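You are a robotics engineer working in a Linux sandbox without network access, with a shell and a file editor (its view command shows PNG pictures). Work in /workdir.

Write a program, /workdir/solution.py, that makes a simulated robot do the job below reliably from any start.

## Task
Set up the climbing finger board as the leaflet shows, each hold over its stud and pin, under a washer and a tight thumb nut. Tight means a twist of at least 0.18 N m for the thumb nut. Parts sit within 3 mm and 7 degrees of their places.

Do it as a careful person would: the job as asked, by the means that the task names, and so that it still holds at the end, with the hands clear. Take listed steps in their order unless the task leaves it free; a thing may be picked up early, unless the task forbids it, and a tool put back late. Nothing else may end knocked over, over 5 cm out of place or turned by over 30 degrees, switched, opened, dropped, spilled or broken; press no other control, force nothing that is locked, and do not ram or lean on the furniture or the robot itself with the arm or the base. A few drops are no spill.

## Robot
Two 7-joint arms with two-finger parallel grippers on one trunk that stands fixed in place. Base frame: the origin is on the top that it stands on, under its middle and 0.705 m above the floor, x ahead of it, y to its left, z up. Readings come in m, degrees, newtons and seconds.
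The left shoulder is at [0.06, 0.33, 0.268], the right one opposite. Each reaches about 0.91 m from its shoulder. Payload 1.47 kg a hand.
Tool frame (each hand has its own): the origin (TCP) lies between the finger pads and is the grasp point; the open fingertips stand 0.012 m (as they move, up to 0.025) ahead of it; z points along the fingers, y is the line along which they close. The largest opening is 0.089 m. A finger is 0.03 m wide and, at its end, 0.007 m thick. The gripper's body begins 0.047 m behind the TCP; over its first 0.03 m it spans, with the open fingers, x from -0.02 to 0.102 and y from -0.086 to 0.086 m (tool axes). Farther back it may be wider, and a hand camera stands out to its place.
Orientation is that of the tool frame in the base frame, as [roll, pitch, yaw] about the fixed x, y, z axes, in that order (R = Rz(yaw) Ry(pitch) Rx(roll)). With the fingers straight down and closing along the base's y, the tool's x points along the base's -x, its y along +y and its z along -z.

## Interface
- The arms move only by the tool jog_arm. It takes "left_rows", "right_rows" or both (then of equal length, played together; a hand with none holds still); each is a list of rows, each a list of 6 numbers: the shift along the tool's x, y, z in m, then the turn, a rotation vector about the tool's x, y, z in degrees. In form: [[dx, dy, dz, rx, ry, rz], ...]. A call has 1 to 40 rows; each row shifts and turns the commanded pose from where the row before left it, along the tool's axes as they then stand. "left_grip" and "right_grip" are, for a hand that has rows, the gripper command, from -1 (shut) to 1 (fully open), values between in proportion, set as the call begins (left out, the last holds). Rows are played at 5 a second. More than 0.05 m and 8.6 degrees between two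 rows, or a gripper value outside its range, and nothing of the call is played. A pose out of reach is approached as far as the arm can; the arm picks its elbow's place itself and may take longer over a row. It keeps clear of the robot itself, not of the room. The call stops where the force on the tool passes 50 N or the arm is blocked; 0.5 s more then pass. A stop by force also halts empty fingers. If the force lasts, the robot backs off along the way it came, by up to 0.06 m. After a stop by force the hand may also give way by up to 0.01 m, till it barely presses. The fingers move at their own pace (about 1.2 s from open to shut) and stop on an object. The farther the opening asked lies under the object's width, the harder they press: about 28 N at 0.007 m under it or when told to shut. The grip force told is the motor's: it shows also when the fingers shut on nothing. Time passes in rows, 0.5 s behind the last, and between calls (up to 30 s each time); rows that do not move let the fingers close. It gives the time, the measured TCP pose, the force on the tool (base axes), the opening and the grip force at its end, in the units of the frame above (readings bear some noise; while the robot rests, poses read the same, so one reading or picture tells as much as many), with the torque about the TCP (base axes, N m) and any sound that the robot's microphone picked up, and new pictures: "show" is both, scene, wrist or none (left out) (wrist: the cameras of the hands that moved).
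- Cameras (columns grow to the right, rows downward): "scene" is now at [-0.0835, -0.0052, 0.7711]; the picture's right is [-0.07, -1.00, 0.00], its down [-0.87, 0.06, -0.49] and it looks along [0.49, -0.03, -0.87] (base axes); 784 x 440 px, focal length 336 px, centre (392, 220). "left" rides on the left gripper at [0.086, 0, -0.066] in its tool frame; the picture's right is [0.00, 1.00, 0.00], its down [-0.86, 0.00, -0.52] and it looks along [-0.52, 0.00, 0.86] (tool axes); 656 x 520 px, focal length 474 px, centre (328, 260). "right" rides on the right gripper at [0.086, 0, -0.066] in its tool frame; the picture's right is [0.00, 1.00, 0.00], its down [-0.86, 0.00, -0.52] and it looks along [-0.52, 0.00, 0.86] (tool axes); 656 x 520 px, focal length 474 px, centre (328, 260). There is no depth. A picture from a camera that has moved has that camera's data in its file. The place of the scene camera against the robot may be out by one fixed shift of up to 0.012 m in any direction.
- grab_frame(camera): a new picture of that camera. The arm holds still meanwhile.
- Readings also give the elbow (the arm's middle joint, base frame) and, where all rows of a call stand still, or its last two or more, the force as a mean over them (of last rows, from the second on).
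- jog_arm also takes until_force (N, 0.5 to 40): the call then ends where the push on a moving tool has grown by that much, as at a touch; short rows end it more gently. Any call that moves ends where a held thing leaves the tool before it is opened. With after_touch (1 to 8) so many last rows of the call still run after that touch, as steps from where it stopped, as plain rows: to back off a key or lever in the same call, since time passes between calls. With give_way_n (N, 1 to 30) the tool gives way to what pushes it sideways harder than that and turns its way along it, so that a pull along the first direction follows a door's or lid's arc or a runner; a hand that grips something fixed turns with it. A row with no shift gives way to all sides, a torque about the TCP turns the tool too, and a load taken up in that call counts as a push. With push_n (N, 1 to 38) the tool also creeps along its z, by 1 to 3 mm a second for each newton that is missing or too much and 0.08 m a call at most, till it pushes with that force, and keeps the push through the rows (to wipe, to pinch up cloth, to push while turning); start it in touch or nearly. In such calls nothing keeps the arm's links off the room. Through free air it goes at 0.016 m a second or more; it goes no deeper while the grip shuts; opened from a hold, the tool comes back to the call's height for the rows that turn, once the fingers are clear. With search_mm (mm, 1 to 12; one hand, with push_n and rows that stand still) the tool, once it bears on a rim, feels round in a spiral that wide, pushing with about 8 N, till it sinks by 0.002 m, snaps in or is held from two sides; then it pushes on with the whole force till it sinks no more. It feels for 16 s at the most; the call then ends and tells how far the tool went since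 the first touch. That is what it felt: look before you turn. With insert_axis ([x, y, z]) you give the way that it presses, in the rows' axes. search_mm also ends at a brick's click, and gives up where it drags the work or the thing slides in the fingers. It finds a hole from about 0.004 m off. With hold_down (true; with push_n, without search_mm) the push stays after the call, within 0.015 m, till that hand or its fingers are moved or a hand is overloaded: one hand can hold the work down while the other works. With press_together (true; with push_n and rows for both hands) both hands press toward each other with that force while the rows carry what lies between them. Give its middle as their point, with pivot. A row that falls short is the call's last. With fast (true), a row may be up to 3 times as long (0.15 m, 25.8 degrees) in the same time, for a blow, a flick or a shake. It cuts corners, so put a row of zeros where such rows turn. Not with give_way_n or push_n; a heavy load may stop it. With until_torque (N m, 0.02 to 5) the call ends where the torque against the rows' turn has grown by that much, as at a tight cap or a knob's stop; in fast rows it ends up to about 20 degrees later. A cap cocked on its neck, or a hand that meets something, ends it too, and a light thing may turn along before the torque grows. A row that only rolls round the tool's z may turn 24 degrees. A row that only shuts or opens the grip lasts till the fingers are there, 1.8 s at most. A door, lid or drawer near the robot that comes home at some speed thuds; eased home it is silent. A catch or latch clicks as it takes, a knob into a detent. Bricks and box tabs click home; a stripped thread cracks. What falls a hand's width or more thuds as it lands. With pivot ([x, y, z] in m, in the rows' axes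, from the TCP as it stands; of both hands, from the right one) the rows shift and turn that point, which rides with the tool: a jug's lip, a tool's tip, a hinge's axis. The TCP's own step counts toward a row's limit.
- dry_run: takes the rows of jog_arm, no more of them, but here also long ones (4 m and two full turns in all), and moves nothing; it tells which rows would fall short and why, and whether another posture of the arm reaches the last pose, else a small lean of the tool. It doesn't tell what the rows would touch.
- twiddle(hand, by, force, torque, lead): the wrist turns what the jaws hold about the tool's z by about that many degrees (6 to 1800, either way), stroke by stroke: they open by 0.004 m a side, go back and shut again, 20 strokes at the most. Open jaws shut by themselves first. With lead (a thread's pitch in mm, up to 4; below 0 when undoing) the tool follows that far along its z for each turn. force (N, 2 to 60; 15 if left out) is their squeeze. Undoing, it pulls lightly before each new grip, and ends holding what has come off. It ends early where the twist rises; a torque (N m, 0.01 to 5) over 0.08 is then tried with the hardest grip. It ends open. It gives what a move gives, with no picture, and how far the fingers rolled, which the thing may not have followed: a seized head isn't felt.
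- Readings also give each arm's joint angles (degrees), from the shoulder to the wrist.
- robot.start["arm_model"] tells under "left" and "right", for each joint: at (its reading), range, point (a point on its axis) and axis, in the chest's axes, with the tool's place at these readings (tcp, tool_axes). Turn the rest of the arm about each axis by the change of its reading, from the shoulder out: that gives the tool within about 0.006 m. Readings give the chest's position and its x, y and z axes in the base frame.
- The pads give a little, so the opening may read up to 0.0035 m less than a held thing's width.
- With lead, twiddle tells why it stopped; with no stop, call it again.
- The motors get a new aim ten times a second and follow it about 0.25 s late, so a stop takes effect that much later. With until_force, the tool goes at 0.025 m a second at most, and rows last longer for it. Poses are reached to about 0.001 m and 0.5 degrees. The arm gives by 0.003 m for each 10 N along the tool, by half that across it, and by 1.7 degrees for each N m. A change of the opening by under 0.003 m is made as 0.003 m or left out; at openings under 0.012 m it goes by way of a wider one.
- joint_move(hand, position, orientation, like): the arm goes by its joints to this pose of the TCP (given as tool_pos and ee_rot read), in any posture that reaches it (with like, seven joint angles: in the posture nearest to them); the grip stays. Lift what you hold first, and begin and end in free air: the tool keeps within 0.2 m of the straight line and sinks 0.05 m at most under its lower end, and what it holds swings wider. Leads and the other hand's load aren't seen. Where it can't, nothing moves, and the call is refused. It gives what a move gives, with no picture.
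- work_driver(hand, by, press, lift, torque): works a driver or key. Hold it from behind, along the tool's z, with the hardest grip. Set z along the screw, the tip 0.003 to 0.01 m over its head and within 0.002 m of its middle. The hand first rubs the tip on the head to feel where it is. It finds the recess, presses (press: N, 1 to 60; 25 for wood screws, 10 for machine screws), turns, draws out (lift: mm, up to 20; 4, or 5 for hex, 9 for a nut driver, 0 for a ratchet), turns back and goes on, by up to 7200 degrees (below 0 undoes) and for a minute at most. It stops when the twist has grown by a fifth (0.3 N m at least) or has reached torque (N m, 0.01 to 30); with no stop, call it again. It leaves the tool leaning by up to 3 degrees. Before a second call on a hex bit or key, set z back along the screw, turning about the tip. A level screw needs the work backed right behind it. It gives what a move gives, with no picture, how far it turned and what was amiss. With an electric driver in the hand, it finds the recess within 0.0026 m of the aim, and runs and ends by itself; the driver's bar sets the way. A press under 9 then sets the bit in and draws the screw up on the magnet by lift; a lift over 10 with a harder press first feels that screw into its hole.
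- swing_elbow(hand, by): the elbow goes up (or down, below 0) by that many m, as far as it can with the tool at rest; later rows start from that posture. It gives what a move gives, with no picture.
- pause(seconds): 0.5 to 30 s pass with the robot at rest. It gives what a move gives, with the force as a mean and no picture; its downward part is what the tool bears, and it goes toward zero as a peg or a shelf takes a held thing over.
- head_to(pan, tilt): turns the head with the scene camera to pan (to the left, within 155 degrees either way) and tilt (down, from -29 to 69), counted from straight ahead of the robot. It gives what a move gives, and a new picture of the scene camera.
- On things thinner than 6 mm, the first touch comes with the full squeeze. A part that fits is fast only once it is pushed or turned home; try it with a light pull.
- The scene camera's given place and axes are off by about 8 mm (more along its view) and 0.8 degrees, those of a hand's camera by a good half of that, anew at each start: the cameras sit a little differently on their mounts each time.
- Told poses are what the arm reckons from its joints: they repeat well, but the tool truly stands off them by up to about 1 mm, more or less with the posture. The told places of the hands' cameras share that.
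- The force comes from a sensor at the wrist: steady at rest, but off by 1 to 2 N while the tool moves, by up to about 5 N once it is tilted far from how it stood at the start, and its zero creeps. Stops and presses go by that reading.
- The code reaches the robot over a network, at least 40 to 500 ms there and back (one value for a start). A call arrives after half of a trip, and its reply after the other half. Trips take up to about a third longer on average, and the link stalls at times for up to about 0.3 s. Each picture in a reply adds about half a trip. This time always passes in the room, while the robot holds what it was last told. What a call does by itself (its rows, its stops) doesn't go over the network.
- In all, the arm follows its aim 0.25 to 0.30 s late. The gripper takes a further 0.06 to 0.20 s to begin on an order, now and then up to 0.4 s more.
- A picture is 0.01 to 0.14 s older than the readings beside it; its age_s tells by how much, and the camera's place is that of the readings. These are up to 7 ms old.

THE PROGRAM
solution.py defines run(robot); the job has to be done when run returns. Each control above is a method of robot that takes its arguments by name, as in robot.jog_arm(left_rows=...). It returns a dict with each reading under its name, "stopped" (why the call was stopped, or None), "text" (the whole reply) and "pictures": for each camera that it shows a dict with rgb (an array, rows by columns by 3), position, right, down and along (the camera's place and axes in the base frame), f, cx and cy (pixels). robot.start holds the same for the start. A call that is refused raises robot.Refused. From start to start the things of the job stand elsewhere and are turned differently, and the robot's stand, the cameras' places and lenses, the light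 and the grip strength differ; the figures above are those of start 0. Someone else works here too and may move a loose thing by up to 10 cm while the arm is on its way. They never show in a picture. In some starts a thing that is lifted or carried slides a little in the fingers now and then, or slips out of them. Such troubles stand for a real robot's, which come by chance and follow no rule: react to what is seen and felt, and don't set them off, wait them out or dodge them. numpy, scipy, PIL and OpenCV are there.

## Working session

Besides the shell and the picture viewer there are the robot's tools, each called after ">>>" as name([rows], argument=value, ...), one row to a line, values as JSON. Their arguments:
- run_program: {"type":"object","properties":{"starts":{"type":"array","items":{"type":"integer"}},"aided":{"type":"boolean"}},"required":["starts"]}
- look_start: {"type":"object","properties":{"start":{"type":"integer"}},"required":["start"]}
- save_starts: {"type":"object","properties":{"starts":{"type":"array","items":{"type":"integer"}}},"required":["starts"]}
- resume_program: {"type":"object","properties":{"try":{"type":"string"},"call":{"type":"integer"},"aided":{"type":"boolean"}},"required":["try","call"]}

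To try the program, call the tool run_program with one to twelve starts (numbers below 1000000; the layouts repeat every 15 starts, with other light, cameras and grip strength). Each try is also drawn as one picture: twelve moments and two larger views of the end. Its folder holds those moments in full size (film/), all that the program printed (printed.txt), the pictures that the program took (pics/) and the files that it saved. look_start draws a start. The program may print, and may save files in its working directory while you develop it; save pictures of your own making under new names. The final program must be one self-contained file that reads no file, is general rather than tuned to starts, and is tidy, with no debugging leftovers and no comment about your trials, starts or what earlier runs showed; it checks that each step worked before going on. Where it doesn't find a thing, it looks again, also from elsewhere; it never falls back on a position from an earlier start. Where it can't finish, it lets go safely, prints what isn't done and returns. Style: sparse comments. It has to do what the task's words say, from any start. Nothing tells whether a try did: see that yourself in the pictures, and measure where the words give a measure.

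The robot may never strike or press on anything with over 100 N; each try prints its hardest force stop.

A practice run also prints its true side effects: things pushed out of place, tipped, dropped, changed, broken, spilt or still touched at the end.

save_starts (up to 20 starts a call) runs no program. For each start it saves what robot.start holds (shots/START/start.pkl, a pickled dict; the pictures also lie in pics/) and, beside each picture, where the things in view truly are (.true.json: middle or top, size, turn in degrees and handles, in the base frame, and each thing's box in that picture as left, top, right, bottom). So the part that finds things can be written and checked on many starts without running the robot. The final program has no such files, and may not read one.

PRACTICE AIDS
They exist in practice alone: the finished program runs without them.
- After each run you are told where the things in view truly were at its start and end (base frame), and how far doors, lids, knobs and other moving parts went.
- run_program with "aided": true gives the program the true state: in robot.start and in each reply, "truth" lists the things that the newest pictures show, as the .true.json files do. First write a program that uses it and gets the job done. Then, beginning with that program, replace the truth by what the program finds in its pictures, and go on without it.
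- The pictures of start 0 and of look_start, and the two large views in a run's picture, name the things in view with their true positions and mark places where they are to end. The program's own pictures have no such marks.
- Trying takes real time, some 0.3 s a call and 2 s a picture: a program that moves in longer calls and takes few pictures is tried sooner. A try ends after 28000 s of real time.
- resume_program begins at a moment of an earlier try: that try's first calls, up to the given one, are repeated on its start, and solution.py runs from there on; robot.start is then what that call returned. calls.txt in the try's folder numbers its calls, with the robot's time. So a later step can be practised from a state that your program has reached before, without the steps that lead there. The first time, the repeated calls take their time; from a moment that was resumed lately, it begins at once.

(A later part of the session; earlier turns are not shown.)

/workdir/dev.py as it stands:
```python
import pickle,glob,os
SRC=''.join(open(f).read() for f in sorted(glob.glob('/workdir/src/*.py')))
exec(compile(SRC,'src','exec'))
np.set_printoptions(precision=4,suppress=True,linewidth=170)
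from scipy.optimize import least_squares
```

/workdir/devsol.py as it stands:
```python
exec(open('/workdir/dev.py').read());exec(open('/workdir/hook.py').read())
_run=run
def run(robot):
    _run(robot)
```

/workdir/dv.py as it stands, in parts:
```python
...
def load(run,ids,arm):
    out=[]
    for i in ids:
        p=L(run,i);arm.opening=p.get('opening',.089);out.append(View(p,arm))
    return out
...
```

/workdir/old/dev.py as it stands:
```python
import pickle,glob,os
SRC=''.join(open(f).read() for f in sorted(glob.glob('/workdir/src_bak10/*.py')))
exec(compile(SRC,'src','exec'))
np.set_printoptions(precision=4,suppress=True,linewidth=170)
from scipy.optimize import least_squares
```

```bash
cd /workdir; cat src/h_survey.py
```

```text
# ---------------------------------------------------------------- getting to know the bench

STOCK = {**{shape: 1 for shape in [*RUNGS.values(), *HOLDS.values()]}, WASHER: 4, NUT: 4, PEG: 3}
PLAN_MIDDLE, PLAN_SCALE = (0.134, 0.0443), 0.314    # the panel "from above" on the leaflet's face
LEAFLET_FACE = pose(turn(0, 59.8), (0, 0, 0.0055))
WOOD_TINTS = ((1.14, 1.06), (1, 1), (0.78, 0.86))    # the board's red, green and blue, in dim and in bright light
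PEG_SEAT = 6 * MM
NUT_START = 7.5 * MM    # a nut rests this far over its seat until it is turned


def around(slant, first=0, count=8):
    return [(first + 360 * k / count, slant) for k in range(count)]


def fit_mount(board, views):
    """Fits the board, lying flat on the table, together with the mount of the camera."""
    views[0].arm.mount = MOUNT
    return fit(BOARD, board, views, (8, 8, 0.35, 0.03, 0.03, 2), reaches=(22, 16, 10, 6, 4, 2.5, 2, 2), calibrate=True)


def white_balance(views, board):
    """The gains of red, green and blue that take a strong colour cast off the bare board."""
    top = apply(board, [(x * MM, y * MM, BOARD_TOP) for x in range(-130, 131, 20) for y in range(-90, 91, 20)])
    seen = np.vstack([view.sample(view.smooth, view.project(top))[view.shows(view.project(top))] for view in views])
    seen = seen[(seen.max(1) < 245) & (seen[:, 1] > 90)]
    if len(seen) < 40:
        return np.ones(3, np.float32)
    wood = np.array([np.interp(seen[:, 1], (160, 240), tints) for tints in WOOD_TINTS]).T
    excess = np.median(wood * seen[:, 1:2] / seen, 0) - 1
    return np.float32(1 + np.sign(excess) * np.clip(np.abs(excess) - 0.02, 0, 0.2))


def paper_share(views, leaflet):
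    """How white the worse of the two side margins of a leaflet in that place would be."""
    shares = []
    for side in (-1, 1):
        strip = [(side * x, y, 0) for x in (0.19, 0.2) for y in np.arange(0.01, 0.25, 0.01)]
        margin = apply(leaflet @ LEAFLET_FACE, strip)
        seen = [view.sample(view.likeness("white"), view.project(margin))[view.shows(view.project(margin))]
                for view in views]
        shares.append(np.concatenate(seen + [np.zeros(8)]).mean())
    return min(shares)


def find_leaflet(views, board):
    """The pose of the leaflet in the pictures of a camera that is not yet calibrated, or None."""
    views[0].arm.balance = white_balance(views, board)
    facing = lambda T: apply(inv(T), views[0].eye)[1] < 0
    fits = find_panels(LEAFLET, views, board, facing, doubts=(10, 10, 4, 0.7, 0.7, 3), reaches=(16, 10, 6, 3, 2))
    fits = [f for f in fits if f.score > 0.45 and paper_share(views, f.pose) > 0.4]
    found = max(fits, key=lambda f: f.score * f.seen, default=None)
    return found and levelled(found.pose)


def read_plan(view, leaflet):
    """The steps as (shape, pose on the board) that the leaflet's last panel shows, or None."""
    face = leaflet @ LEAFLET_FACE @ flat_pose(*PLAN_MIDDLE, 0)
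    shifts = np.array([(x, y, 0) for x in range(-6, 7) for y in range(-6, 7)]) * MM

    def sampled(image, points):
        drawn = np.array(points) * MM * PLAN_SCALE
        return view.sample(image, view.project(apply(face, drawn + shifts[:, None]))).mean(1)

    rings = [circle(18, 12, (x, y, 0)) for x, y, _ in STUDS]
    coloured = np.max([view.likeness(colour) for colour in HOLDS], 0)
    pegs = np.array([sampled(view.likeness("purple"), circle(6, 4, (x, y, 0))) for x, y in PEG_HOLES])
    k = (sum(sampled(coloured, ring) for ring in rings) + np.sort(pegs, 0)[-3:].sum(0)).argmax()
    pegs, paper = pegs[:, k], sampled(view.smooth, [(x, y, 0) for x in (-185, 185) for y in (-50, 50)])[k]
    tints = np.float32([[sampled(view.smooth, ring)[k] / paper for ring in rings]])
    off_hue = np.abs(wrapped(cv2.cvtColor(tints, cv2.COLOR_RGB2HSV)[0, :, :1] - [COLOURS[c][0] for c in HOLDS]))
    colours = [list(HOLDS)[i] for i in off_hue.argmin(1)]
    if len(set(colours)) < 4 or off_hue.min(1).max() > 30 or np.sort(pegs)[-3] < np.sort(pegs)[-4] + 0.2:
        return None
    light = [sampled(view.smooth.mean(2), [(x, y, 0) for x in (-12, 0, 12)])[k] for y in DOWEL_ROWS]
    on_board = lambda x, y, z, yaw=0: flat_pose(x * MM, y * MM, z, yaw)
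    washer_level = BOARD_TOP + HOLDS["red"].height
    return ([(shape, on_board(0, DOWEL_ROWS[i], BOARD_TOP)) for shape, i in zip(RUNGS.values(), np.argsort(light))]
            + [(HOLDS[colour], on_board(x, y, BOARD_TOP, yaw)) for colour, (x, y, yaw) in zip(colours, STUDS)]
            + [(WASHER, on_board(x, y, washer_level)) for x, y, _ in STUDS]
            + [(NUT, on_board(x, y, washer_level + WASHER.height)) for x, y, _ in STUDS]
            + [(PEG, on_board(*PEG_HOLES[i], PEG_SEAT)) for i in sorted(np.argsort(pegs)[-3:])])


class Bench:
    """Keeps track of the board, the leaflet and the parts."""

    def __init__(self, robot):
        self.room = Room()
        self.arms = [Arm(robot, hand, self.room) for hand in ("right", "left")]
        self.arms[0].other, self.arms[1].other = self.arms[::-1]
        self.steps = None
        self.board_doubted = False

    def nearest_arm(self, point):
        return min(self.arms, key=lambda arm: np.linalg.norm(arm.kin.shoulder[:2] - point[:2]))

    def seek_board(self):
        for arm in self.arms:
            side = np.sign(arm.kin.shoulder[1])
            for x, y in ((0.42, 0.03), (0.42, 0.25), (0.62, 0.1), (0.25, 0.1), (0.45, -0.18), (0.62, 0.35)):
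                view = arm.observe(np.array([x, y * side, 0]), 0.5, [(0, 0), (90 * side, 15), (180, 15)])
                board = find_board(view) if view else None
                if board is not None:
                    return arm, fit_mount(levelled(board), [view]).pose
            arm.park()
        raise Trouble("the finger board was not found")

    def seek_leaflet(self, arm, board):
        """Looks across the board to each of its sides; returns the pictures and the leaflet's pose."""
        for side in (90, 0, 180, -90):
            way, views = heading(board[:, 0]) + side, []
            target = board[:3, 3] + turn(2, way) @ (0.2, 0, 0.1)
            for slant, aside in ((35, 0), (25, -35), (25, 35)):
                views += filter(None, [arm.observe(target, 0.5, [(way + 180 + aside, slant)])])
                found = find_leaflet(views, board) if len(views) > 1 else None
                if found is not None:
                    return views, found
        raise Trouble("the leaflet was not found")

    def calibrate(self, arm):
        """Finds the camera's true mount, and with it the board's place, from pictures of the peg holes."""
        board = self.room.board
        target, yaw = apply(board, (0, -0.04, BOARD_TOP)), heading(board[:, 0])
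        views = []
        for reach, bearing, slant, roll in ((0.26, 0, 0, -90), (0.22, -90, 35, -90), (0.22, 0, 35, 0),
                                            (0.24, 90, 20, 90), (0.22, 180, 35, 180), (0.24, -90, 20, 135),
                                            (0.24, 45, 25, -135), (0.24, 135, 25, -45), (0.3, 0, 0, 45)):
            stations = [(yaw + bearing + more, slant) for more in (0, 20, -20)]
            views += filter(None, [arm.observe(target, reach, stations, [yaw + roll + more for more in (0, 20, -20)])])
            if len(views) >= 6:
                arm.mount = MOUNT
                starts = [T for T in map(find_board, views[:3]) if T is not None]
                start = flat_pose(*np.mean(starts, 0)[:2, 3], 0, heading(starts[0][:, 0])) if starts else board
                found = fit_mount(start, views)
                if found.holes > 0.8:
                    arm.calibrated, arm.balance = True, white_balance(views, found.pose)
                    return self.room.set_board(found.pose)
        raise Trouble(f"the {arm.hand} camera could not be calibrated")

    def read_leaflet(self, arm):
        leaflet = self.room.leaflet
        target = apply(leaflet @ LEAFLET_FACE, (*PLAN_MIDDLE, 0))
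        facing = heading(-leaflet[:, 1])
        for reach, aside, slant in ((0.26, 0, 45), (0.22, -25, 40), (0.3, 25, 40), (0.2, 0, 35)):
            view = arm.observe(target, reach, [(facing + aside + more, slant) for more in (0, -15, 15)])
            self.steps = view and read_plan(view, fit(LEAFLET, leaflet, [view], (3, 3, 1, 0.3, 0.3, 0.5)).pose)
            if self.steps:
                return
        raise Trouble("the leaflet could not be read")

    def survey(self):
        """Finds the board, the leaflet and the parts; returns the steps that the leaflet shows."""
        for arm in self.arms:
            arm.must_jog(shifted(arm.tcp, UP * max(0.36 - arm.tcp[2, 3], 0)), opening=FULL_OPENING)
        self.arms[1].park()
        first, board = self.seek_board()
        self.room.set_board(board)
        views, self.room.leaflet = self.seek_leaflet(first, board)
        for arm in (first, first.other):
            arm.other.park()
            self.calibrate(arm)
            if arm is first:
                self.room.leaflet = fit(LEAFLET, self.room.leaflet, views, (8, 8, 0.3, 0.01, 0.01, 2),
                                        reaches=(16, 10, 6, 4, 2.5, 2)).pose
                self.read_leaflet(arm)
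                for each in self.arms:
                    each.fence()
            self.survey_side(arm)
        for shape, count in STOCK.items():
            self.hunt(shape, count, 4)
        return self.steps

    def survey_side(self, arm):
        """Looks over the bench at the end of the board that is nearer to this arm."""
        board = self.room.board
        side = np.sign((arm.kin.shoulder - arm.other.kin.shoulder) @ board[:3, 0])
        yaw, views = heading(board[:, 0]), []
        for x, y, bearing in ((0.17, -0.1, -90), (0.17, 0.1, -45), (0.36, 0.1, 90), (0.36, -0.13, 180),
                              (0.24, -0.15, 135), (0.32, -0.02, 0)):
            target = apply(board, (side * x, y, 0))
            stations = [(yaw + 90 - side * (90 - bearing) + more, 15) for more in (0, 40, -40)]
            view = arm.observe(target, 0.38, stations) or arm.observe(target, 0.38, around(30))
            views += filter(None, [view])
        if len(views) < 2:
            raise Trouble(f"the {arm.hand} camera cannot look over the bench")
        sightings = self.sightings(views)
        self.find_tray(arm, views, sightings)
        self.admit(sightings)

    def find_tray(self, arm, views, sightings):
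        """Takes the mat or tray that best fits the pictures and the parts that they show."""
        room = self.room

        def merit(score, *tray):
            room.set_tray(arm.hand, *tray)
            return score + 0.08 * sum(room.bears(Part(f.shape, room.settled(f.shape, f.pose))) for f in sightings)

        options = []
        for found in find_panels(MAT, views, room.board, doubts=(10, 10, 0.1, 0.02, 0.02, 3), reaches=(10, 6, 3, 2)):
            if found.score > 0.4:
                trays = [fit(TRAY, found.pose @ flat_pose(0, 0, 0, turned), views, (3, 3, 0.1, 0.02, 0.02, 1),
                             reaches=(3, 2)) for turned in (0, 180)]
                options += [(found.score + 0.2, MAT, found.pose)]
                options += [(found.score + tray.holes, TRAY, tray.pose) for tray in trays]
        note('trays', sorted(((round(merit(*o), 2), round(o[0], 2), o[1].name, (o[2][:2, 3] * 1e3).round().tolist()) for o in options), reverse=True)[:4])  #D
        if options:
            room.set_tray(arm.hand, *max(options, key=lambda option: merit(*option))[1:])

    def follow_board(self, views, reaches=(16, 10, 6, 4, 2.5, 2), start=None):
        """Updates the place of the board, which lies loose and creeps as it is worked on."""
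        start = levelled(self.room.board if start is None else start)
        found = fit(Assembly(self.room), start, views, (4, 4, 0.7, 0.05, 0.05, 1.5), reaches=reaches)
        note('board', show(found.pose), 'sc %.2f seen %.2f' % (found.score, found.seen))  #D
        self.board_doubted = found.score < 0.45
        if not self.board_doubted:
            self.room.set_board(found.pose)

    def survey_board(self):
        """Pictures of the whole board, whose place is updated from them."""
        middle = apply(self.room.board, UP * BOARD_TOP)
        arm = self.nearest_arm(middle)
        self.take_turn(arm)
        views = self.views_of(arm, middle, 0.34)
        if not views:
            raise Trouble("the finger board cannot be looked over")
        for start in [self.room.board] + [T for T in map(find_board, views) if T is not None]:
            self.follow_board(views, (30, 20, 12, 8, 5, 3, 2), start)
            if not self.board_doubted:
                return views
        raise Lost("the finger board is no longer where it was")

    def sightings(self, views):
        """Checks the known parts against new pictures, and returns the fits of the others that these show.

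        A part that is not where it was stays on the list, in doubt, until it turns up.
        """
        others = []
        for shape, count in STOCK.items():
            parts = [part for part in self.room.parts if part.shape is shape]
            for part in parts:
                showing = [view for view in views if view.sees(part.middle, 25)]
                if showing and not part.placed:
                    found = refit(shape, part.pose, showing, (3, 3, 2, 4, 4, 6), (8, 5, 3, 2))
                    part.doubted = not found.convincing
                    if found.convincing and len(showing) > 1:
                        part.move(self.room.settled(shape, found.pose))
            sure = [part.pose for part in parts if not part.doubted]
            if len(sure) < count:
                others += find_parts(shape, views, sure)
        return others

    def admit(self, sightings):
        """Takes each sighting that could be real for a part in doubt, or else for one that was not yet seen."""
        for found in sightings:
            new = Part(found.shape, self.room.settled(found.shape, found.pose))
            if not self.room.bears(new):
                continue
            alike = [part for part in self.room.parts if part.shape is new.shape]
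            away = {part: np.linalg.norm(part.middle - new.middle) for part in alike if part.doubted}
            complete = len(alike) >= STOCK[new.shape]
            if away and (complete or min(away.values()) < 0.11):
                part = min(away, key=away.get)
                part.move(new.pose)
                part.doubted = False
            elif not complete:
                self.room.parts.append(new)

    def views_of(self, arm, point, reach):
        """Pictures of one place from three sides."""
        first = heading(arm.kin.shoulder - point)
        views = [arm.observe(point, reach, [(first + bearing + more, slant) for more in (0, 30, -30)])
                 for bearing, slant in ((0, 8), (-70, 25), (70, 25))]
        return list(filter(None, views))

    def look_around(self, point, reach=0.3):
        arm = self.nearest_arm(point)
        self.take_turn(arm)
        views = self.views_of(arm, point, reach)
        if len(views) > 1:
            if self.room.on_board(point):
                self.follow_board(views)
            self.admit(self.sightings(views))
        note('look_around', point, len(views), [(p.shape.name, p.middle * 1e3) for p in self.room.parts if p.doubted], len(self.room.parts))  #D

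    def find_doubted(self):
        """Looks again for each part that was moved, let go or missed since the last time."""
        if self.board_doubted:
            self.survey_board()
        for part in self.room.parts:
            for reach in (0.27, 0.42):
                if part.doubted and part.sought is not part.pose:
                    self.look_around(part.middle, reach)
            if part.doubted and part.sought is not part.pose and self.room.on_board(part.middle):
                self.hunt(part.shape, len(self.loose(part.shape)) + 1)
            part.sought = part.pose if part.doubted else None

    def loose(self, shape):
        return [part for part in self.room.parts if part.shape is shape and not part.placed and not part.doubted]

    def hunt(self, shape, wanted=1, looks=None):
        """Looks for missing parts where they were last seen, and then all over the bench."""
        board = self.room.board
        lost = [part.middle * (1, 1, 0) for part in self.room.parts if part.shape is shape and part.doubted]
        home = apply(board, (-0.3 if shape in [*HOLDS.values(), *RUNGS.values()] else 0.3, 0, 0))
        places = [apply(board, (x, y, 0)) for x in np.arange(-0.48, 0.5, 0.16) for y in (-0.17, 0.03, 0.2)]
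        places = [p for p in places if self.room.clearance(p) > 0.03]
        places.sort(key=lambda p: min(np.linalg.norm(p - q) for q in lost + [home]))
        for point in (lost + places)[:looks]:
            if len(self.loose(shape)) < wanted:
                self.look_around(point)

    def seek(self, shape):
        """Sees to it that a loose part of that kind is known."""
        self.hunt(shape, looks=4)
        for arm in self.arms:
            if not self.loose(shape):
                self.take_turn(arm)
                self.survey_side(arm)
        self.hunt(shape)
        if not self.loose(shape):
            raise Lost(f"a {shape.name} is nowhere to be seen")

    def take_turn(self, arm):
        arm.other.park()
        arm.rise()
        if not arm.load and arm.opening < FULL_OPENING - 4 * MM:
            arm.set_opening(FULL_OPENING)
```

```bash
cd /workdir; cp devsol.py solution.py
```

```text
(no output)
```

>>> run_program(starts=[96,90])

```text
start 96: the program ran to its end; ended at 1703 s after 688 calls; force stops 0; side effects: none; picture: runs/035_start96/film.png
truly, at the start (base frame, m): red climbing hold middle [0.212, -0.029, 0.02], turned 150.0 degrees; thick washer middle [0.683, 0.148, 0.018], turned 45.0 degrees; blue climbing hold middle [0.333, -0.246, 0.02], turned 114.0 degrees; thick washer middle [0.724, 0.19, 0.018], turned 45.0 degrees; yellow climbing hold middle [0.166, -0.187, 0.02], turned 45.0 degrees; thick washer middle [0.765, 0.231, 0.018], turned 45.0 degrees; thick washer middle [0.806, 0.272, 0.018], turned 45.0 degrees; pale finger rung middle [0.092, -0.071, 0.016], turned 45.0 degrees; climbing peg middle [0.585, 0.327, 0.044], turned -147.0 degrees; climbing peg middle [0.783, 0.308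, 0.044], turned 168.0 degrees; climbing peg middle [0.641, 0.446, 0.044], turned 75.0 degrees; thumb nut middle [0.611, 0.266, 0.017], turned 11.0 degrees; thumb nut middle [0.559, 0.238, 0.017], turned -33.0 degrees; thumb nut middle [0.791, 0.183, 0.013], turned -125.0 degrees; thumb nut middle [0.712, 0.346, 0.017], turned -175.0 degrees; finger board leaflet middle [0.239, 0.27, 0.133], turned 45.0 degrees
truly, at the end (base frame, m): red climbing hold middle [0.29, 0.059, 0.037], turned 43.0 degrees; blue climbing hold middle [0.451, 0.206, 0.037], turned 134.0 degrees; thick washer middle [0.455, 0.21, 0.05], turned 57.0 degrees; yellow climbing hold middle [0.377, -0.02, 0.037], turned -46.0 degrees; thick washer middle [0.371, -0.025, 0.05], turned 58.0 degrees; green climbing hold middle [0.532, 0.131, 0.037], turned -137.0 degrees; thick washer middle [0.527, 0.135, 0.05], turned 58.0 degrees; dark finger rung middle [0.358, 0.15, 0.036], turned -136.0 degrees; pale finger rung middle [0.394, 0.113, 0.033], turned 44.0 degrees; climbing peg middle [0.435, 0.069, 0.041], turned -161.0 degrees; climbing peg middle [0.496, 0.063, 0.041], turned 154.0 degrees; climbing peg middle [0.439, 0.009, 0.041], turned 62.0 degrees; thumb nut middle [0.455, 0.211, 0.06], turned -5.0 degrees; thumb nut middle [0.296, 0.053, 0.06], turned -35.0 degrees; thumb nut middle [0.528, 0.135, 0.06], turned -67.0 degrees; thumb nut middle [0.371, -0.025, 0.06], turned 173.0 degrees
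truly, parts that move: coffee mill drawer slides from 0 (shut) to 75 (open) mm: 0 at the start, 0 to 0 on the way, 0 at the end; coffee mill crank turns from 0 (shut) to 360 (open) degrees: 0 at the start, 0 to 0 on the way, 0 at the end

start 90: the program ran to its end; ended at 1680 s after 641 calls; force stops 0; side effects: none; picture: runs/035_start90/film.png
truly, at the start (base frame, m): red climbing hold middle [0.221, -0.08, 0.02], turned 178.0 degrees; thick washer middle [0.683, 0.148, 0.018], turned 45.0 degrees; thick washer middle [0.724, 0.19, 0.018], turned 45.0 degrees; yellow climbing hold middle [0.138, -0.207, 0.02], turned 46.0 degrees; thick washer middle [0.765, 0.231, 0.018], turned 45.0 degrees; thick washer middle [0.806, 0.272, 0.018], turned 45.0 degrees; dark finger rung middle [0.096, -0.132, 0.019], turned 45.0 degrees; pale finger rung middle [0.062, -0.091, 0.016], turned 46.0 degrees; climbing peg middle [0.562, 0.38, 0.044], turned -5.0 degrees; climbing peg middle [0.44, 0.291, 0.013], turned -49.0 degrees; climbing peg middle [0.588, 0.21, 0.044], turned 156.0 degrees; thumb nut middle [0.626, 0.443, 0.017], turned -30.0 degrees; thumb nut middle [0.581, 0.479, 0.01], turned -57.0 degrees; thumb nut middle [0.859, 0.284, 0.011], turned -118.0 degrees; thumb nut middle [0.647, 0.227, 0.017], turned -175.0 degrees; finger board leaflet middle [0.239, 0.27, 0.133], turned 45.0 degrees
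truly, at the end (base frame, m): red climbing hold middle [0.293, 0.055, 0.037], turned 45.0 degrees; blue climbing hold middle [0.448, 0.206, 0.037], turned 135.0 degrees; thick washer middle [0.453, 0.211, 0.05], turned 58.0 degrees; yellow climbing hold middle [0.382, -0.022, 0.037], turned -44.0 degrees; thick washer middle [0.376, -0.028, 0.05], turned 58.0 degrees; green climbing hold middle [0.532, 0.133, 0.037], turned -135.0 degrees; thick washer middle [0.528, 0.137, 0.05], turned 64.0 degrees; dark finger rung middle [0.359, 0.147, 0.036], turned -135.0 degrees; pale finger rung middle [0.396, 0.111, 0.033], turned 45.0 degrees; climbing peg middle [0.438, 0.069, 0.041], turned -24.0 degrees; climbing peg middle [0.498, 0.064, 0.041], turned -109.0 degrees; climbing peg middle [0.442, 0.008, 0.041], turned 171.0 degrees; thumb nut middle [0.454, 0.21, 0.06], turned -35.0 degrees; thumb nut middle [0.299, 0.048, 0.06], turned -65.0 degrees; thumb nut middle [0.528, 0.137, 0.06], turned -125.0 degrees; thumb nut middle [0.376, -0.028, 0.06], turned 175.0 degrees
truly, parts that move: coffee mill crank turns from 0 (shut) to 360 (open) degrees: 0 at the start, 0 to 0 on the way, 0 at the end
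```

```bash
cd /workdir; cp final.py solution.py; grep -nE "STEP|PLAN|TROUBLE|SLIP|closed|lifted|twiddle|straddle" runs/035_start96/log.txt | cut -c1-230 | sed -n '/STEP 10/,/STEP 14/p'
```

```text
248:[392 p82 t592 c85] STEP 10
249:[392 p82 t592 c85] PLAN thumb nut True left cost 0.6 p[558.9 236.8 36.8] r[-180.0 0.0 46.8] -> p[302.4 48.4 88.0] r[-180.0 0.0 60.0] open 42
252:[399 p84 t604 c86] closed 28.8 of 28.4 F [-0.8  1.1  0.2] p[0.2 0.2 0.2] r[-0.0 0.2 -0.2]
253:[400 p84 t606 c86] lifted [-0.4 -0.1 -1. ]
270:[422 p88 t640 c88] straddle right [-71.6 -14.  128.8 131.2  16.6  41.1 -45.3] p[301.7 50.5 88.6] r[179.9 0.0 90.7] [ 0.76  0.08 -0.05]
271:[423 p88 t682 c89]    right twiddle {'by': 600, 'lead': 1.25, 'torque': 0.27} | None | fingers rolled: 600.0 strokes: 5 F [ 0.1 -0.1  0.1] z85.9
273:[424 p88 t726 c89]    right twiddle {'by': 600, 'lead': 1.25, 'torque': 0.27} | None | fingers rolled: 600.0 strokes: 5 F [-0.3  0.   0.2] z83.7
275:[425 p88 t769 c89]    right twiddle {'by': 600, 'lead': 1.25, 'torque': 0.27} | None | fingers rolled: 600.0 strokes: 5 F [-0.2 -0.1  0.6] z81.8
277:[426 p88 t807 c89]    right twiddle {'by': 600, 'lead': 1.25, 'torque': 0.27} | the twist at the wrist rose to the torque asked for | fingers rolled: 375.0 strokes: 4 stopped: ~ F [ 0.  -0.2  0.1] z81.2
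278:[427 p88 t820 c89]    right twiddle {'by': 120, 'lead': 1.25, 'torque': 0.27} | the twist at the wrist rose to the torque asked for | fingers rolled: 15.0 strokes: 2 stopped: ~ F [-0.1 -0.1  0.3] z81.1
282:[431 p90 t823 c90] STEP 11
283:[432 p90 t828 c90] PLAN thumb nut True left cost 0.8 p[611.1 265.2 36.7] r[-180.0 -0.0 91.0] -> p[456.3 211.1 87.9] r[179.9 0.1 90.0] open 42
286:[439 p92 t840 c90] closed 28.8 of 28.4 F [-0.2  0.8 -0.1] p[-0.1 0.6 -0.2] r[-0.0 -0.1 0.1]
287:[440 p92 t842 c90] lifted [ 0.4  0.  -0.3]
302:[461 p96 t875 c93] straddle right [ 27.6  58.3  46.2  66.3 -40.3  70.8 -48.6] p[457.2 211.2 87.7] r[-179.9 -0.2 120.5] [-0.15 -0.06 -0.48]
303:[462 p96 t916 c93]    right twiddle {'by': 600, 'lead': 1.25, 'torque': 0.27} | None | fingers rolled: 600.0 strokes: 5 F [-0.1  0.   0.3] z86.0
305:[463 p96 t956 c93]    right twiddle {'by': 600, 'lead': 1.25, 'torque': 0.27} | None | fingers rolled: 600.0 strokes: 5 F [-0.1  0.1  0.5] z83.8
307:[464 p96 t996 c93]    right twiddle {'by': 600, 'lead': 1.25, 'torque': 0.27} | None | fingers rolled: 600.0 strokes: 5 F [-0.3 -0.2  0.4] z81.8
309:[465 p96 t1034 c93]    right twiddle {'by': 600, 'lead': 1.25, 'torque': 0.27} | the twist at the wrist rose to the torque asked for | fingers rolled: 375.0 strokes: 4 stopped: ~ F [-0.3  0.2  0.3] z80.1
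310:[466 p96 t1046 c93]    right twiddle {'by': 120, 'lead': 1.25, 'torque': 0.27} | the twist at the wrist rose to the torque asked for | fingers rolled: 1.0 strokes: 2 stopped: ~ F [-0.2  0.1  0.3] z79.8
314:[470 p98 t1050 c94] STEP 12
315:[471 p98 t1055 c95] PLAN thumb nut True left cost 0.9 p[712.0 345.5 36.7] r[-180.0 -0.0 55.4] -> p[375.0 -26.2 87.6] r[179.9 0.0 60.0] open 42
327:[485 p100 t1072 c95] closed 29.2 of 28.4 F [-1.1  0.6  2. ] p[0.9 -0.2 0.1] r[-0.0 -0.2 0.1]
330:[487 p100 t1074 c95] lifted [0.2 0.1 0.2]
355:[519 p104 t1118 c98] straddle right [ 89.1   9.9 -45.  134.   10.5  39.5 -51. ] p[375.5 -25.5 87.3] r[179.8 0.3 87.4] [-0.01 -0.57 -0.92]
356:[520 p104 t1151 c98]    right twiddle {'by': 600, 'lead': 1.25, 'torque': 0.27} | None | fingers rolled: 600.0 strokes: 4 F [-0.3 -0.1  0.4] z86.1
358:[521 p104 t1201 c98]    right twiddle {'by': 600, 'lead': 1.25, 'torque': 0.27} | None | fingers rolled: 600.0 strokes: 5 F [-0.5 -0.1  0.4] z83.9
360:[522 p104 t1243 c98]    right twiddle {'by': 600, 'lead': 1.25, 'torque': 0.27} | None | fingers rolled: 600.0 strokes: 5 F [-0.2  0.   0.2] z83.0
362:[523 p104 t1287 c98]    right twiddle {'by': 600, 'lead': 1.25, 'torque': 0.27} | the twist at the wrist rose to the torque asked for | fingers rolled: 371.0 strokes: 5 stopped: ~ F [-0.4 -0.2  0.4] z82.0
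363:[524 p104 t1300 c98]    right twiddle {'by': 120, 'lead': 1.25, 'torque': 0.27} | the twist at the wrist rose to the torque asked for | fingers rolled: 17.0 strokes: 2 stopped: ~ F [-0.2 -0.1  0.3] z81.9
367:[528 p106 t1303 c99] STEP 13
368:[529 p106 t1307 c101] PLAN thumb nut True left cost 6.2 p[795.2 178.0 34.6] r[-177.1 -17.1 -42.5] -> p[517.2 127.6 85.6] r[-180.0 -67.0 30.0] open 42
384:[548 p108 t1332 c101] closed 29.2 of 28.4 F [ 0.1  0.7 -0.5] p[-0.3 -0.5 0.1] r[0.1 -0.1 -0.2]
388:[551 p108 t1335 c101] lifted [-0.4 -0.1 -0.1]
421:[591 p112 t1390 c104] straddle right [ 44.7  45.8   0.1  73.3  -0.1  60.9 -42.4] p[528.0 134.0 88.2] r[180.0 0.1 87.2] [ 0.56 -0.76 -1.02]
422:[592 p112 t1431 c104]    right twiddle {'by': 600, 'lead': 1.25, 'torque': 0.27} | None | fingers rolled: 600.0 strokes: 5 F [-0.2 -0.4  0.3] z87.4
424:[593 p112 t1472 c104]    right twiddle {'by': 600, 'lead': 1.25, 'torque': 0.27} | None | fingers rolled: 600.0 strokes: 5 F [-0.7 -0.2  0.2] z85.4
426:[594 p112 t1512 c104]    right twiddle {'by': 600, 'lead': 1.25, 'torque': 0.27} | None | fingers rolled: 600.0 strokes: 5 F [-0.3 -0.2  0.3] z83.7
428:[595 p112 t1557 c104]    right twiddle {'by': 600, 'lead': 1.25, 'torque': 0.27} | the twist at the wrist rose to the torque asked for | fingers rolled: 341.0 strokes: 5 stopped: ~ F [-0.3 -0.3  0.5] z83.1
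429:[596 p112 t1569 c104]    right twiddle {'by': 120, 'lead': 1.25, 'torque': 0.27} | the twist at the wrist rose to the torque asked for | fingers rolled: 1.0 strokes: 2 stopped: ~ F [-0.4 -0.5  0.2] z83.0
433:[600 p114 t1572 c105] STEP 14
```

```bash
cd /workdir; sed -n '/STEP 10/,/STEP 11/p' runs/035_start90/log.txt | cut -c1-260; sed -n 395,425p runs/034_start90/calls.txt | tr '\n' ';'
```

```text
[401 p87 t606 c66] STEP 10
[401 p87 t606 c66] PLAN thumb nut True left cost 2.1 p[574.1 483.7 30.8] r[177.5 6.0 -36.6] -> p[298.2 50.8 90.7] r[179.9 20.0 -30.0] open 42
[404 p88 t612 c66] track thumb nut p[582.9 476.4 1.9] r[-1.1 13.7 128.8] sc 0.78 h 0.98 seen 1.00 last 0.78 moved 1.2 turn 0.4
[406 p89 t616 c66] track thumb nut p[582.8 476.4 1.9] r[-1.4 13.2 128.6] sc 0.70 h 0.99 seen 1.00 last 0.65 moved 0.1 turn 0.6
[408 p89 t620 c67] closed 29.3 of 28.4 F [0.1 0.1 0.2] p[-0.0 -0.4 0.7] r[-0.0 -0.3 0.2]
[409 p89 t622 c67] lifted [0.  0.3 0.1]
[413 p90 t631 c67] in hand thumb nut [-0.03 -0.   -0.26] [ 0.07 -0.49 -0.03] sc 0.84 h 0.98 seen 0.73 open 29.3
[413 p90 t631 c67] board p[414.9 94.3 -0.3] r[-0.0 0.1 45.1] sc 0.72 seen 0.16
[415 p90 t634 c67] aimed p[0.0 -0.4 0.1] r[0.2 -0.2 -0.3]
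[417 p90 t637 c67]    left jog_arm {'until_force': 5} | stopped in row 8 (left hand): the force on the tool changed by as much as was asked; the commanded p | left joints allow a turn about the tool's z of: [250.0, -150.0] ~ F [-0.4  0.3 -0.1] z88.9
[417 p90 t637 c67] left -0.5 F [-0.4  0.3 -0.1] p[300.3 50.8 58.8] r[-0.0 0.0 134.7]
[421 p92 t640 c68] board p[415.4 94.5 -0.0] r[-0.0 0.2 45.1] sc 0.77 seen 0.17
[421 p92 t640 c68] seen_at thumb nut p[-0.7 2.1 -1.9] r[1.3 -0.1 -0.2] sc 0.75 h 0.99 seen 1.00
[425 p93 t652 c69] board p[415.9 93.7 1.3] r[-0.1 -0.0 44.5] sc 0.80 seen 0.34
[426 p93 t654 c69] straddle right [101.2  12.4 -43.8 131.5  13.6  40.3 -42.1] p[300.5 50.5 86.5] r[-179.8 -0.1 89.7] [ 1.92 -0.91  0.94]
[427 p93 t696 c69]    right twiddle {'by': 600, 'lead': 1.25, 'torque': 0.27} | None | fingers rolled: 600.0 strokes: 5 F [-0.2  0.3 -0.3] z84.1
[427 p93 t696 c69] turned 600 of 1619 [ 89.1  11.1 -31.8 131.4   9.8  39.9  20.8] gap 41.0 p[301.2 49.8 84.1] r[-179.8 0.5 29.5]
[428 p93 t738 c70]    right twiddle {'by': 600, 'lead': 1.25, 'torque': 0.27} | None | fingers rolled: 600.0 strokes: 5 F [-0.4  0.1  0.1] z81.5
[428 p93 t738 c70] turned 1200 of 1619 [ 87.5  11.1 -30.1 131.6   9.5  39.5  81.2] gap 41.0 p[300.7 49.2 81.5] r[179.6 0.5 -30.7]
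[429 p93 t780 c70]    right twiddle {'by': 600, 'lead': 1.25, 'torque': 0.27} | None | fingers rolled: 600.0 strokes: 5 F [-0.3  0.  -0.2] z79.6
[429 p93 t780 c70] turned 1800 of 1619 [ 88.   11.6 -31.  131.5  10.7  39.7 140.4] gap 41.0 p[300.9 48.0 79.6] r[178.9 -0.1 -91.2]
[430 p93 t817 c70]    right twiddle {'by': 600, 'lead': 1.25, 'torque': 0.27} | the twist at the wrist rose to the torque asked for | fingers rolled: 367.0 strokes: 4 stopped: ~ F [-0.3  0.1 -0.2] z78.0
[431 p93 t831 c70]    right twiddle {'by': 120, 'lead': 1.25, 'torque': 0.27} | the twist at the wrist rose to the torque asked for | fingers rolled: 17.0 strokes: 2 stopped: ~ F [-0.1  0.  -0.2] z78.0
[431 p93 t831 c70] turned 2184 of 1619 [ 90.3  11.6 -33.  132.2  10.9  38.8 128.1] gap 41.0 p[300.9 46.9 78.0] r[179.5 0.1 -78.9]
[435 p95 t834 c70] board p[415.0 91.2 0.9] r[-0.1 0.1 45.1] sc 0.70 seen 0.29
[435 p95 t834 c71] seen_at thumb nut p[0.3 0.3 -1.0] r[0.7 -1.1 13.9] sc 0.72 h 0.72 seen 1.00
[435 p95 t834 c71] STEP 11
395 606.2 s grab_frame;396 608.9 s jog_arm;397 610.3 s jog_arm;398 612.6 s jog_arm;399 614.2 s jog_arm;400 617.2 s joint_move;401 619.6 s jog_arm;402 619.8 s grab_frame;403 621.5 s jog_arm;404 622.6 s jog_arm;405 623.9 s jog_arm;406 626.2 s jog_arm;407 627.5 s jog_arm;408 629.2 s jog_arm;409 629.4 s grab_frame;410 629.7 s grab_frame;411 634.4 s jog_arm;412 637.5 s joint_move;413 639.7 s joint_move;414 639.8 s grab_frame;415 643.0 s jog_arm;416 685.1 s twiddle;417 727.3 s twiddle;418 768.2 s twiddle;419 805.8 s twiddle;420 835.3 s twiddle;421 837.2 s jog_arm;422 837.4 s grab_frame;423 838.4 s jog_arm;424 838.6 s grab_frame;425 843.1 s jog_arm;
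```

```bash
cd /workdir; python - <<'E'
import json,numpy as np
for n in (635,637,639,641,643,645):
    d=json.load(open(f'runs/034_start96/pics/{n}_left.json'));p=np.array(d['position']);a=np.array(d['along'])
    print(n,p,(p+a*(0.022-p[2])/a[2]).round(3))
E
sed -n '/STEP 13/,/straddle/p' runs/035_start96/log.txt | cut -c1-200 | grep -v swing_elbow; sed -n 545,575p runs/035_start96/calls.txt | tr '\n' ';'
```

```text
635 [0.5409 0.0156 0.2978] [ 0.549 -0.004  0.022]
637 [0.5418 0.1222 0.2768] [ 0.55  -0.011  0.022]
639 [ 0.4667 -0.0035  0.2754] [ 0.552 -0.002  0.022]
641 [0.5176 0.0145 0.4463] [ 0.535 -0.015  0.022]
643 [0.5203 0.1821 0.4118] [ 0.532 -0.02   0.022]
645 [ 0.4047 -0.0114  0.4114] [ 0.536 -0.013  0.022]
[528 p106 t1303 c99] STEP 13
[529 p106 t1307 c101] PLAN thumb nut True left cost 6.2 p[795.2 178.0 34.6] r[-177.1 -17.1 -42.5] -> p[517.2 127.6 85.6] r[-180.0 -67.0 30.0] open 42
[533 p107 t1315 c101] track thumb nut p[789.8 186.0 6.9] r[31.5 26.6 9.0] sc 0.91 h 0.99 seen 1.00 last 0.91 moved 1.9 turn 10.0
[534 p107 t1316 c101] hemmed [ 172.   -58.3 -146.9   60.8  -26.4   51.5  -20.9] gap 28.7 real 32.0 z 108.3
[535 p107 t1318 c101] hemmed [ 170.8  -59.9 -144.6   61.   -29.5   50.9  -19.6] gap 19.3 real 27.4 z 97.3
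[537 p107 t1320 c101] hemmed [ 172.5  -59.7 -148.4   61.6  -26.    48.9  -21. ] gap 23.7 real 28.7 z 85.8
[539 p107 t1322 c101] hemmed [ 172.5  -60.7 -148.5   61.7  -26.6   47.9  -20.9] gap 18.7 real 26.7 z 74.5
[541 p107 t1324 c101] hemmed [ 174.6  -60.7 -152.4   62.   -22.7   46.1  -22.5] gap 23.2 real 24.8 z 63.9
[542 p108 t1324 c101] track thumb nut p[789.8 185.5 7.0] r[32.0 26.2 9.4] sc 0.83 h 0.98 seen 1.00 last 0.85 moved 0.5 turn 0.6
[543 p108 t1325 c101] hemmed [ 173.5  -61.7 -150.    61.4  -25.5   46.6  -21.4] gap 16.4 real 23.7 z 62.6
[544 p108 t1327 c101] hemmed [ 173.4  -62.4 -150.1   61.6  -25.9   45.8  -21.2] gap 12.7 real 20.9 z 53.4
[545 p108 t1328 c101] hemmed [ 172.3  -64.2 -147.8   61.   -29.2   45.8  -20. ] gap 2.6 real 10.8 z 43.7
[547 p108 t1330 c101] hemmed [ 174.9  -63.6 -153.2   61.4  -23.2   43.6  -22.7] gap 10.8 real 18.4 z 34.7
[548 p108 t1332 c101] closed 29.2 of 28.4 F [ 0.1  0.7 -0.5] p[-0.3 -0.5 0.1] r[0.1 -0.1 -0.2]
[549 p108 t1333 c101] hemmed [ 173.3  -63.3 -150.1   61.8  -26.4   44.8  -21.1] gap 8.7 real 16.8 z 43.9
[550 p108 t1334 c101] hemmed [ 173.1  -62.4 -149.7   61.9  -26.4   45.8  -21.1] gap 12.3 real 20.3 z 53.4
[551 p108 t1335 c101] hemmed [ 171.7  -62.6 -146.6   61.2  -29.3   47.5  -19.8] gap 8.7 real 16.6 z 62.9
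[551 p108 t1335 c101] lifted [-0.4 -0.1 -0.1]
[553 p108 t1337 c101] hemmed [ 173.2  -60.6 -149.8   61.5  -24.8   47.5  -21.9] gap 20.8 real 26.2 z 73.2
[554 p108 t1338 c101] hemmed [ 173.   -59.8 -149.3   61.4  -24.8   48.7  -21.8] gap 23.9 real 28.1 z 83.8
[555 p108 t1339 c101] hemmed [ 171.6  -59.9 -146.    60.8  -27.8   50.6  -20.5] gap 21.3 real 28.8 z 94.9
[556 p108 t1339 c101] hemmed [ 171.5  -59.3 -145.6   60.   -27.7   51.9  -20.7] gap 23.3 real 30.4 z 106.1
[557 p108 t1340 c101] hemmed [ 170.2  -59.5 -142.3   59.2  -30.6   53.8  -19.5] gap 20.1 real 28.3 z 116.5
[558 p108 t1341 c101] hemmed [ 170.   -58.7 -141.8   59.1  -30.5   54.8  -19.6] gap 23.7 real 31.8 z 126.6
[559 p108 t1344 c101] REFUSED joint_move was refused: it found no way there; nothing moved
[559 p108 t1344 c101] refused leg 2 [ 138.1   -9.8 -103.    96.8  -49.4   43.2   60.5] [110.47  42.22 -70.89 135.01 -64.34  29.24 138.75] p[517.2 127.6 120.3] r[-180.0 -67.0 30.0] gap 36.0
[563 p109 t1349 c101] in hand thumb nut [-0.71  0.25  0.04] [-0.4   5.14 -0.74] sc 0.60 h 0.43 seen 0.75 open 29.2
[563 p109 t1349 c101] in hand thumb nut [-0.07  0.05  2.36] [-0.52 10.64 -1.24] sc 0.68 h 0.53 seen 0.80 open 29.2
[563 p109 t1349 c102] board p[412.7 93.3 -0.1] r[-0.0 -0.0 43.7] sc 0.99 seen 0.04
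[565 p109 t1352 c102] aimed p[0.3 0.2 0.2] r[0.1 -0.1 -1.1]
[567 p109 t1355 c102]    left jog_arm {'until_force': 5} | stopped in row 7 (left hand): the force on the tool changed by as much as was asked; the commanded p | left joints allow a turn about the too
[567 p109 t1355 c102] left 3.1 F [ 1.3  2.4 -1.7] p[527.7 134.5 62.5] r[0.2 -0.1 74.2]
[567 p109 t1355 c102] feel [0.4 0.4 0.3] tw 0.000 [527.65 134.52  62.46]
[568 p109 t1356 c102] feel [-3.1  1.2  4. ] tw 0.000 [527.76 134.51  62.46]
[569 p109 t1358 c102] feel [-0.8  0.5  3.2] tw 0.000 [527.65 134.52  62.46]
[570 p109 t1359 c102] feel [-1.6  0.6  5.8] tw 0.000 [527.72 134.51  62.48]
[571 p109 t1361 c102] feel [ 1.1 -0.9  4.9] tw 0.000 [527.71 134.54  62.4 ]
[572 p109 t1362 c102] feel [1.4 0.2 5. ] tw 0.000 [527.67 134.5   62.4 ]
[573 p109 t1364 c102] feel [-1.6  0.8  5.9] tw 0.000 [527.71 134.44  62.4 ]
[574 p109 t1365 c102] feel [ 0.8 -0.8  4.7] tw 0.000 [527.71 134.46  62.42]
[575 p109 t1366 c102] feel [-1.5  0.6  5.8] tw 0.000 [527.78 134.41  62.42]
[576 p109 t1368 c102] feel [1.1 0.2 4.6] tw 0.000 [527.77 134.53  62.32]
[577 p109 t1369 c102] feel [-1.5 -0.5  5.6] tw 0.000 [527.77 134.43  62.32]
[578 p109 t1371 c102] feel [1.2 0.2 4.5] tw 0.000 [527.76 134.45  62.32]
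[579 p109 t1372 c102] feel [1.  0.2 4.6] tw 0.000 [527.65 134.46  62.32]
[580 p109 t1374 c102] feel [-1.4 -0.5  5.5] tw 0.000 [527.7  134.56  62.3 ]
[586 p111 t1379 c102] board p[413.1 92.9 -0.0] r[0.0 0.0 43.7] sc 0.92 seen 0.08
[586 p111 t1379 c102] seen_at thumb nut p[0.3 1.4 0.9] r[1.9 -3.9 28.4] sc 0.81 h 0.84 seen 1.00
[590 p112 t1388 c104] board p[412.5 94.5 -0.0] r[0.0 0.0 43.1] sc 0.85 seen 0.41
[591 p112 t1390 c104] straddle right [ 44.7  45.8   0.1  73.3  -0.1  60.9 -42.4] p[528.0 134.0 88.2] r[180.0 0.1 87.2] [ 0.56 -0.76 -1.02]
545 1328.5 s jog_arm;546 1329.5 s swing_elbow;547 1330.5 s jog_arm;548 1331.7 s jog_arm;549 1332.7 s jog_arm;550 1333.8 s jog_arm;551 1334.9 s jog_arm;552 1336.0 s swing_elbow;553 1336.9 s jog_arm;554 1337.8 s jog_arm;555 1338.6 s jog_arm;556 1339.4 s jog_arm;557 1340.3 s jog_arm;558 1341.3 s jog_arm;559 1343.7 s joint_move;560 1345.5 s joint_move;561 1347.3 s joint_move;562 1348.9 s jog_arm;563 1349.0 s grab_frame;564 1350.8 s jog_arm;565 1351.9 s jog_arm;566 1353.1 s jog_arm;567 1355.0 s jog_arm;568 1356.5 s jog_arm;569 1357.9 s jog_arm;570 1359.3 s jog_arm;571 1360.7 s jog_arm;572 1362.2 s jog_arm;573 1363.6 s jog_arm;574 1365.0 s jog_arm;575 1366.5 s jog_arm;
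```

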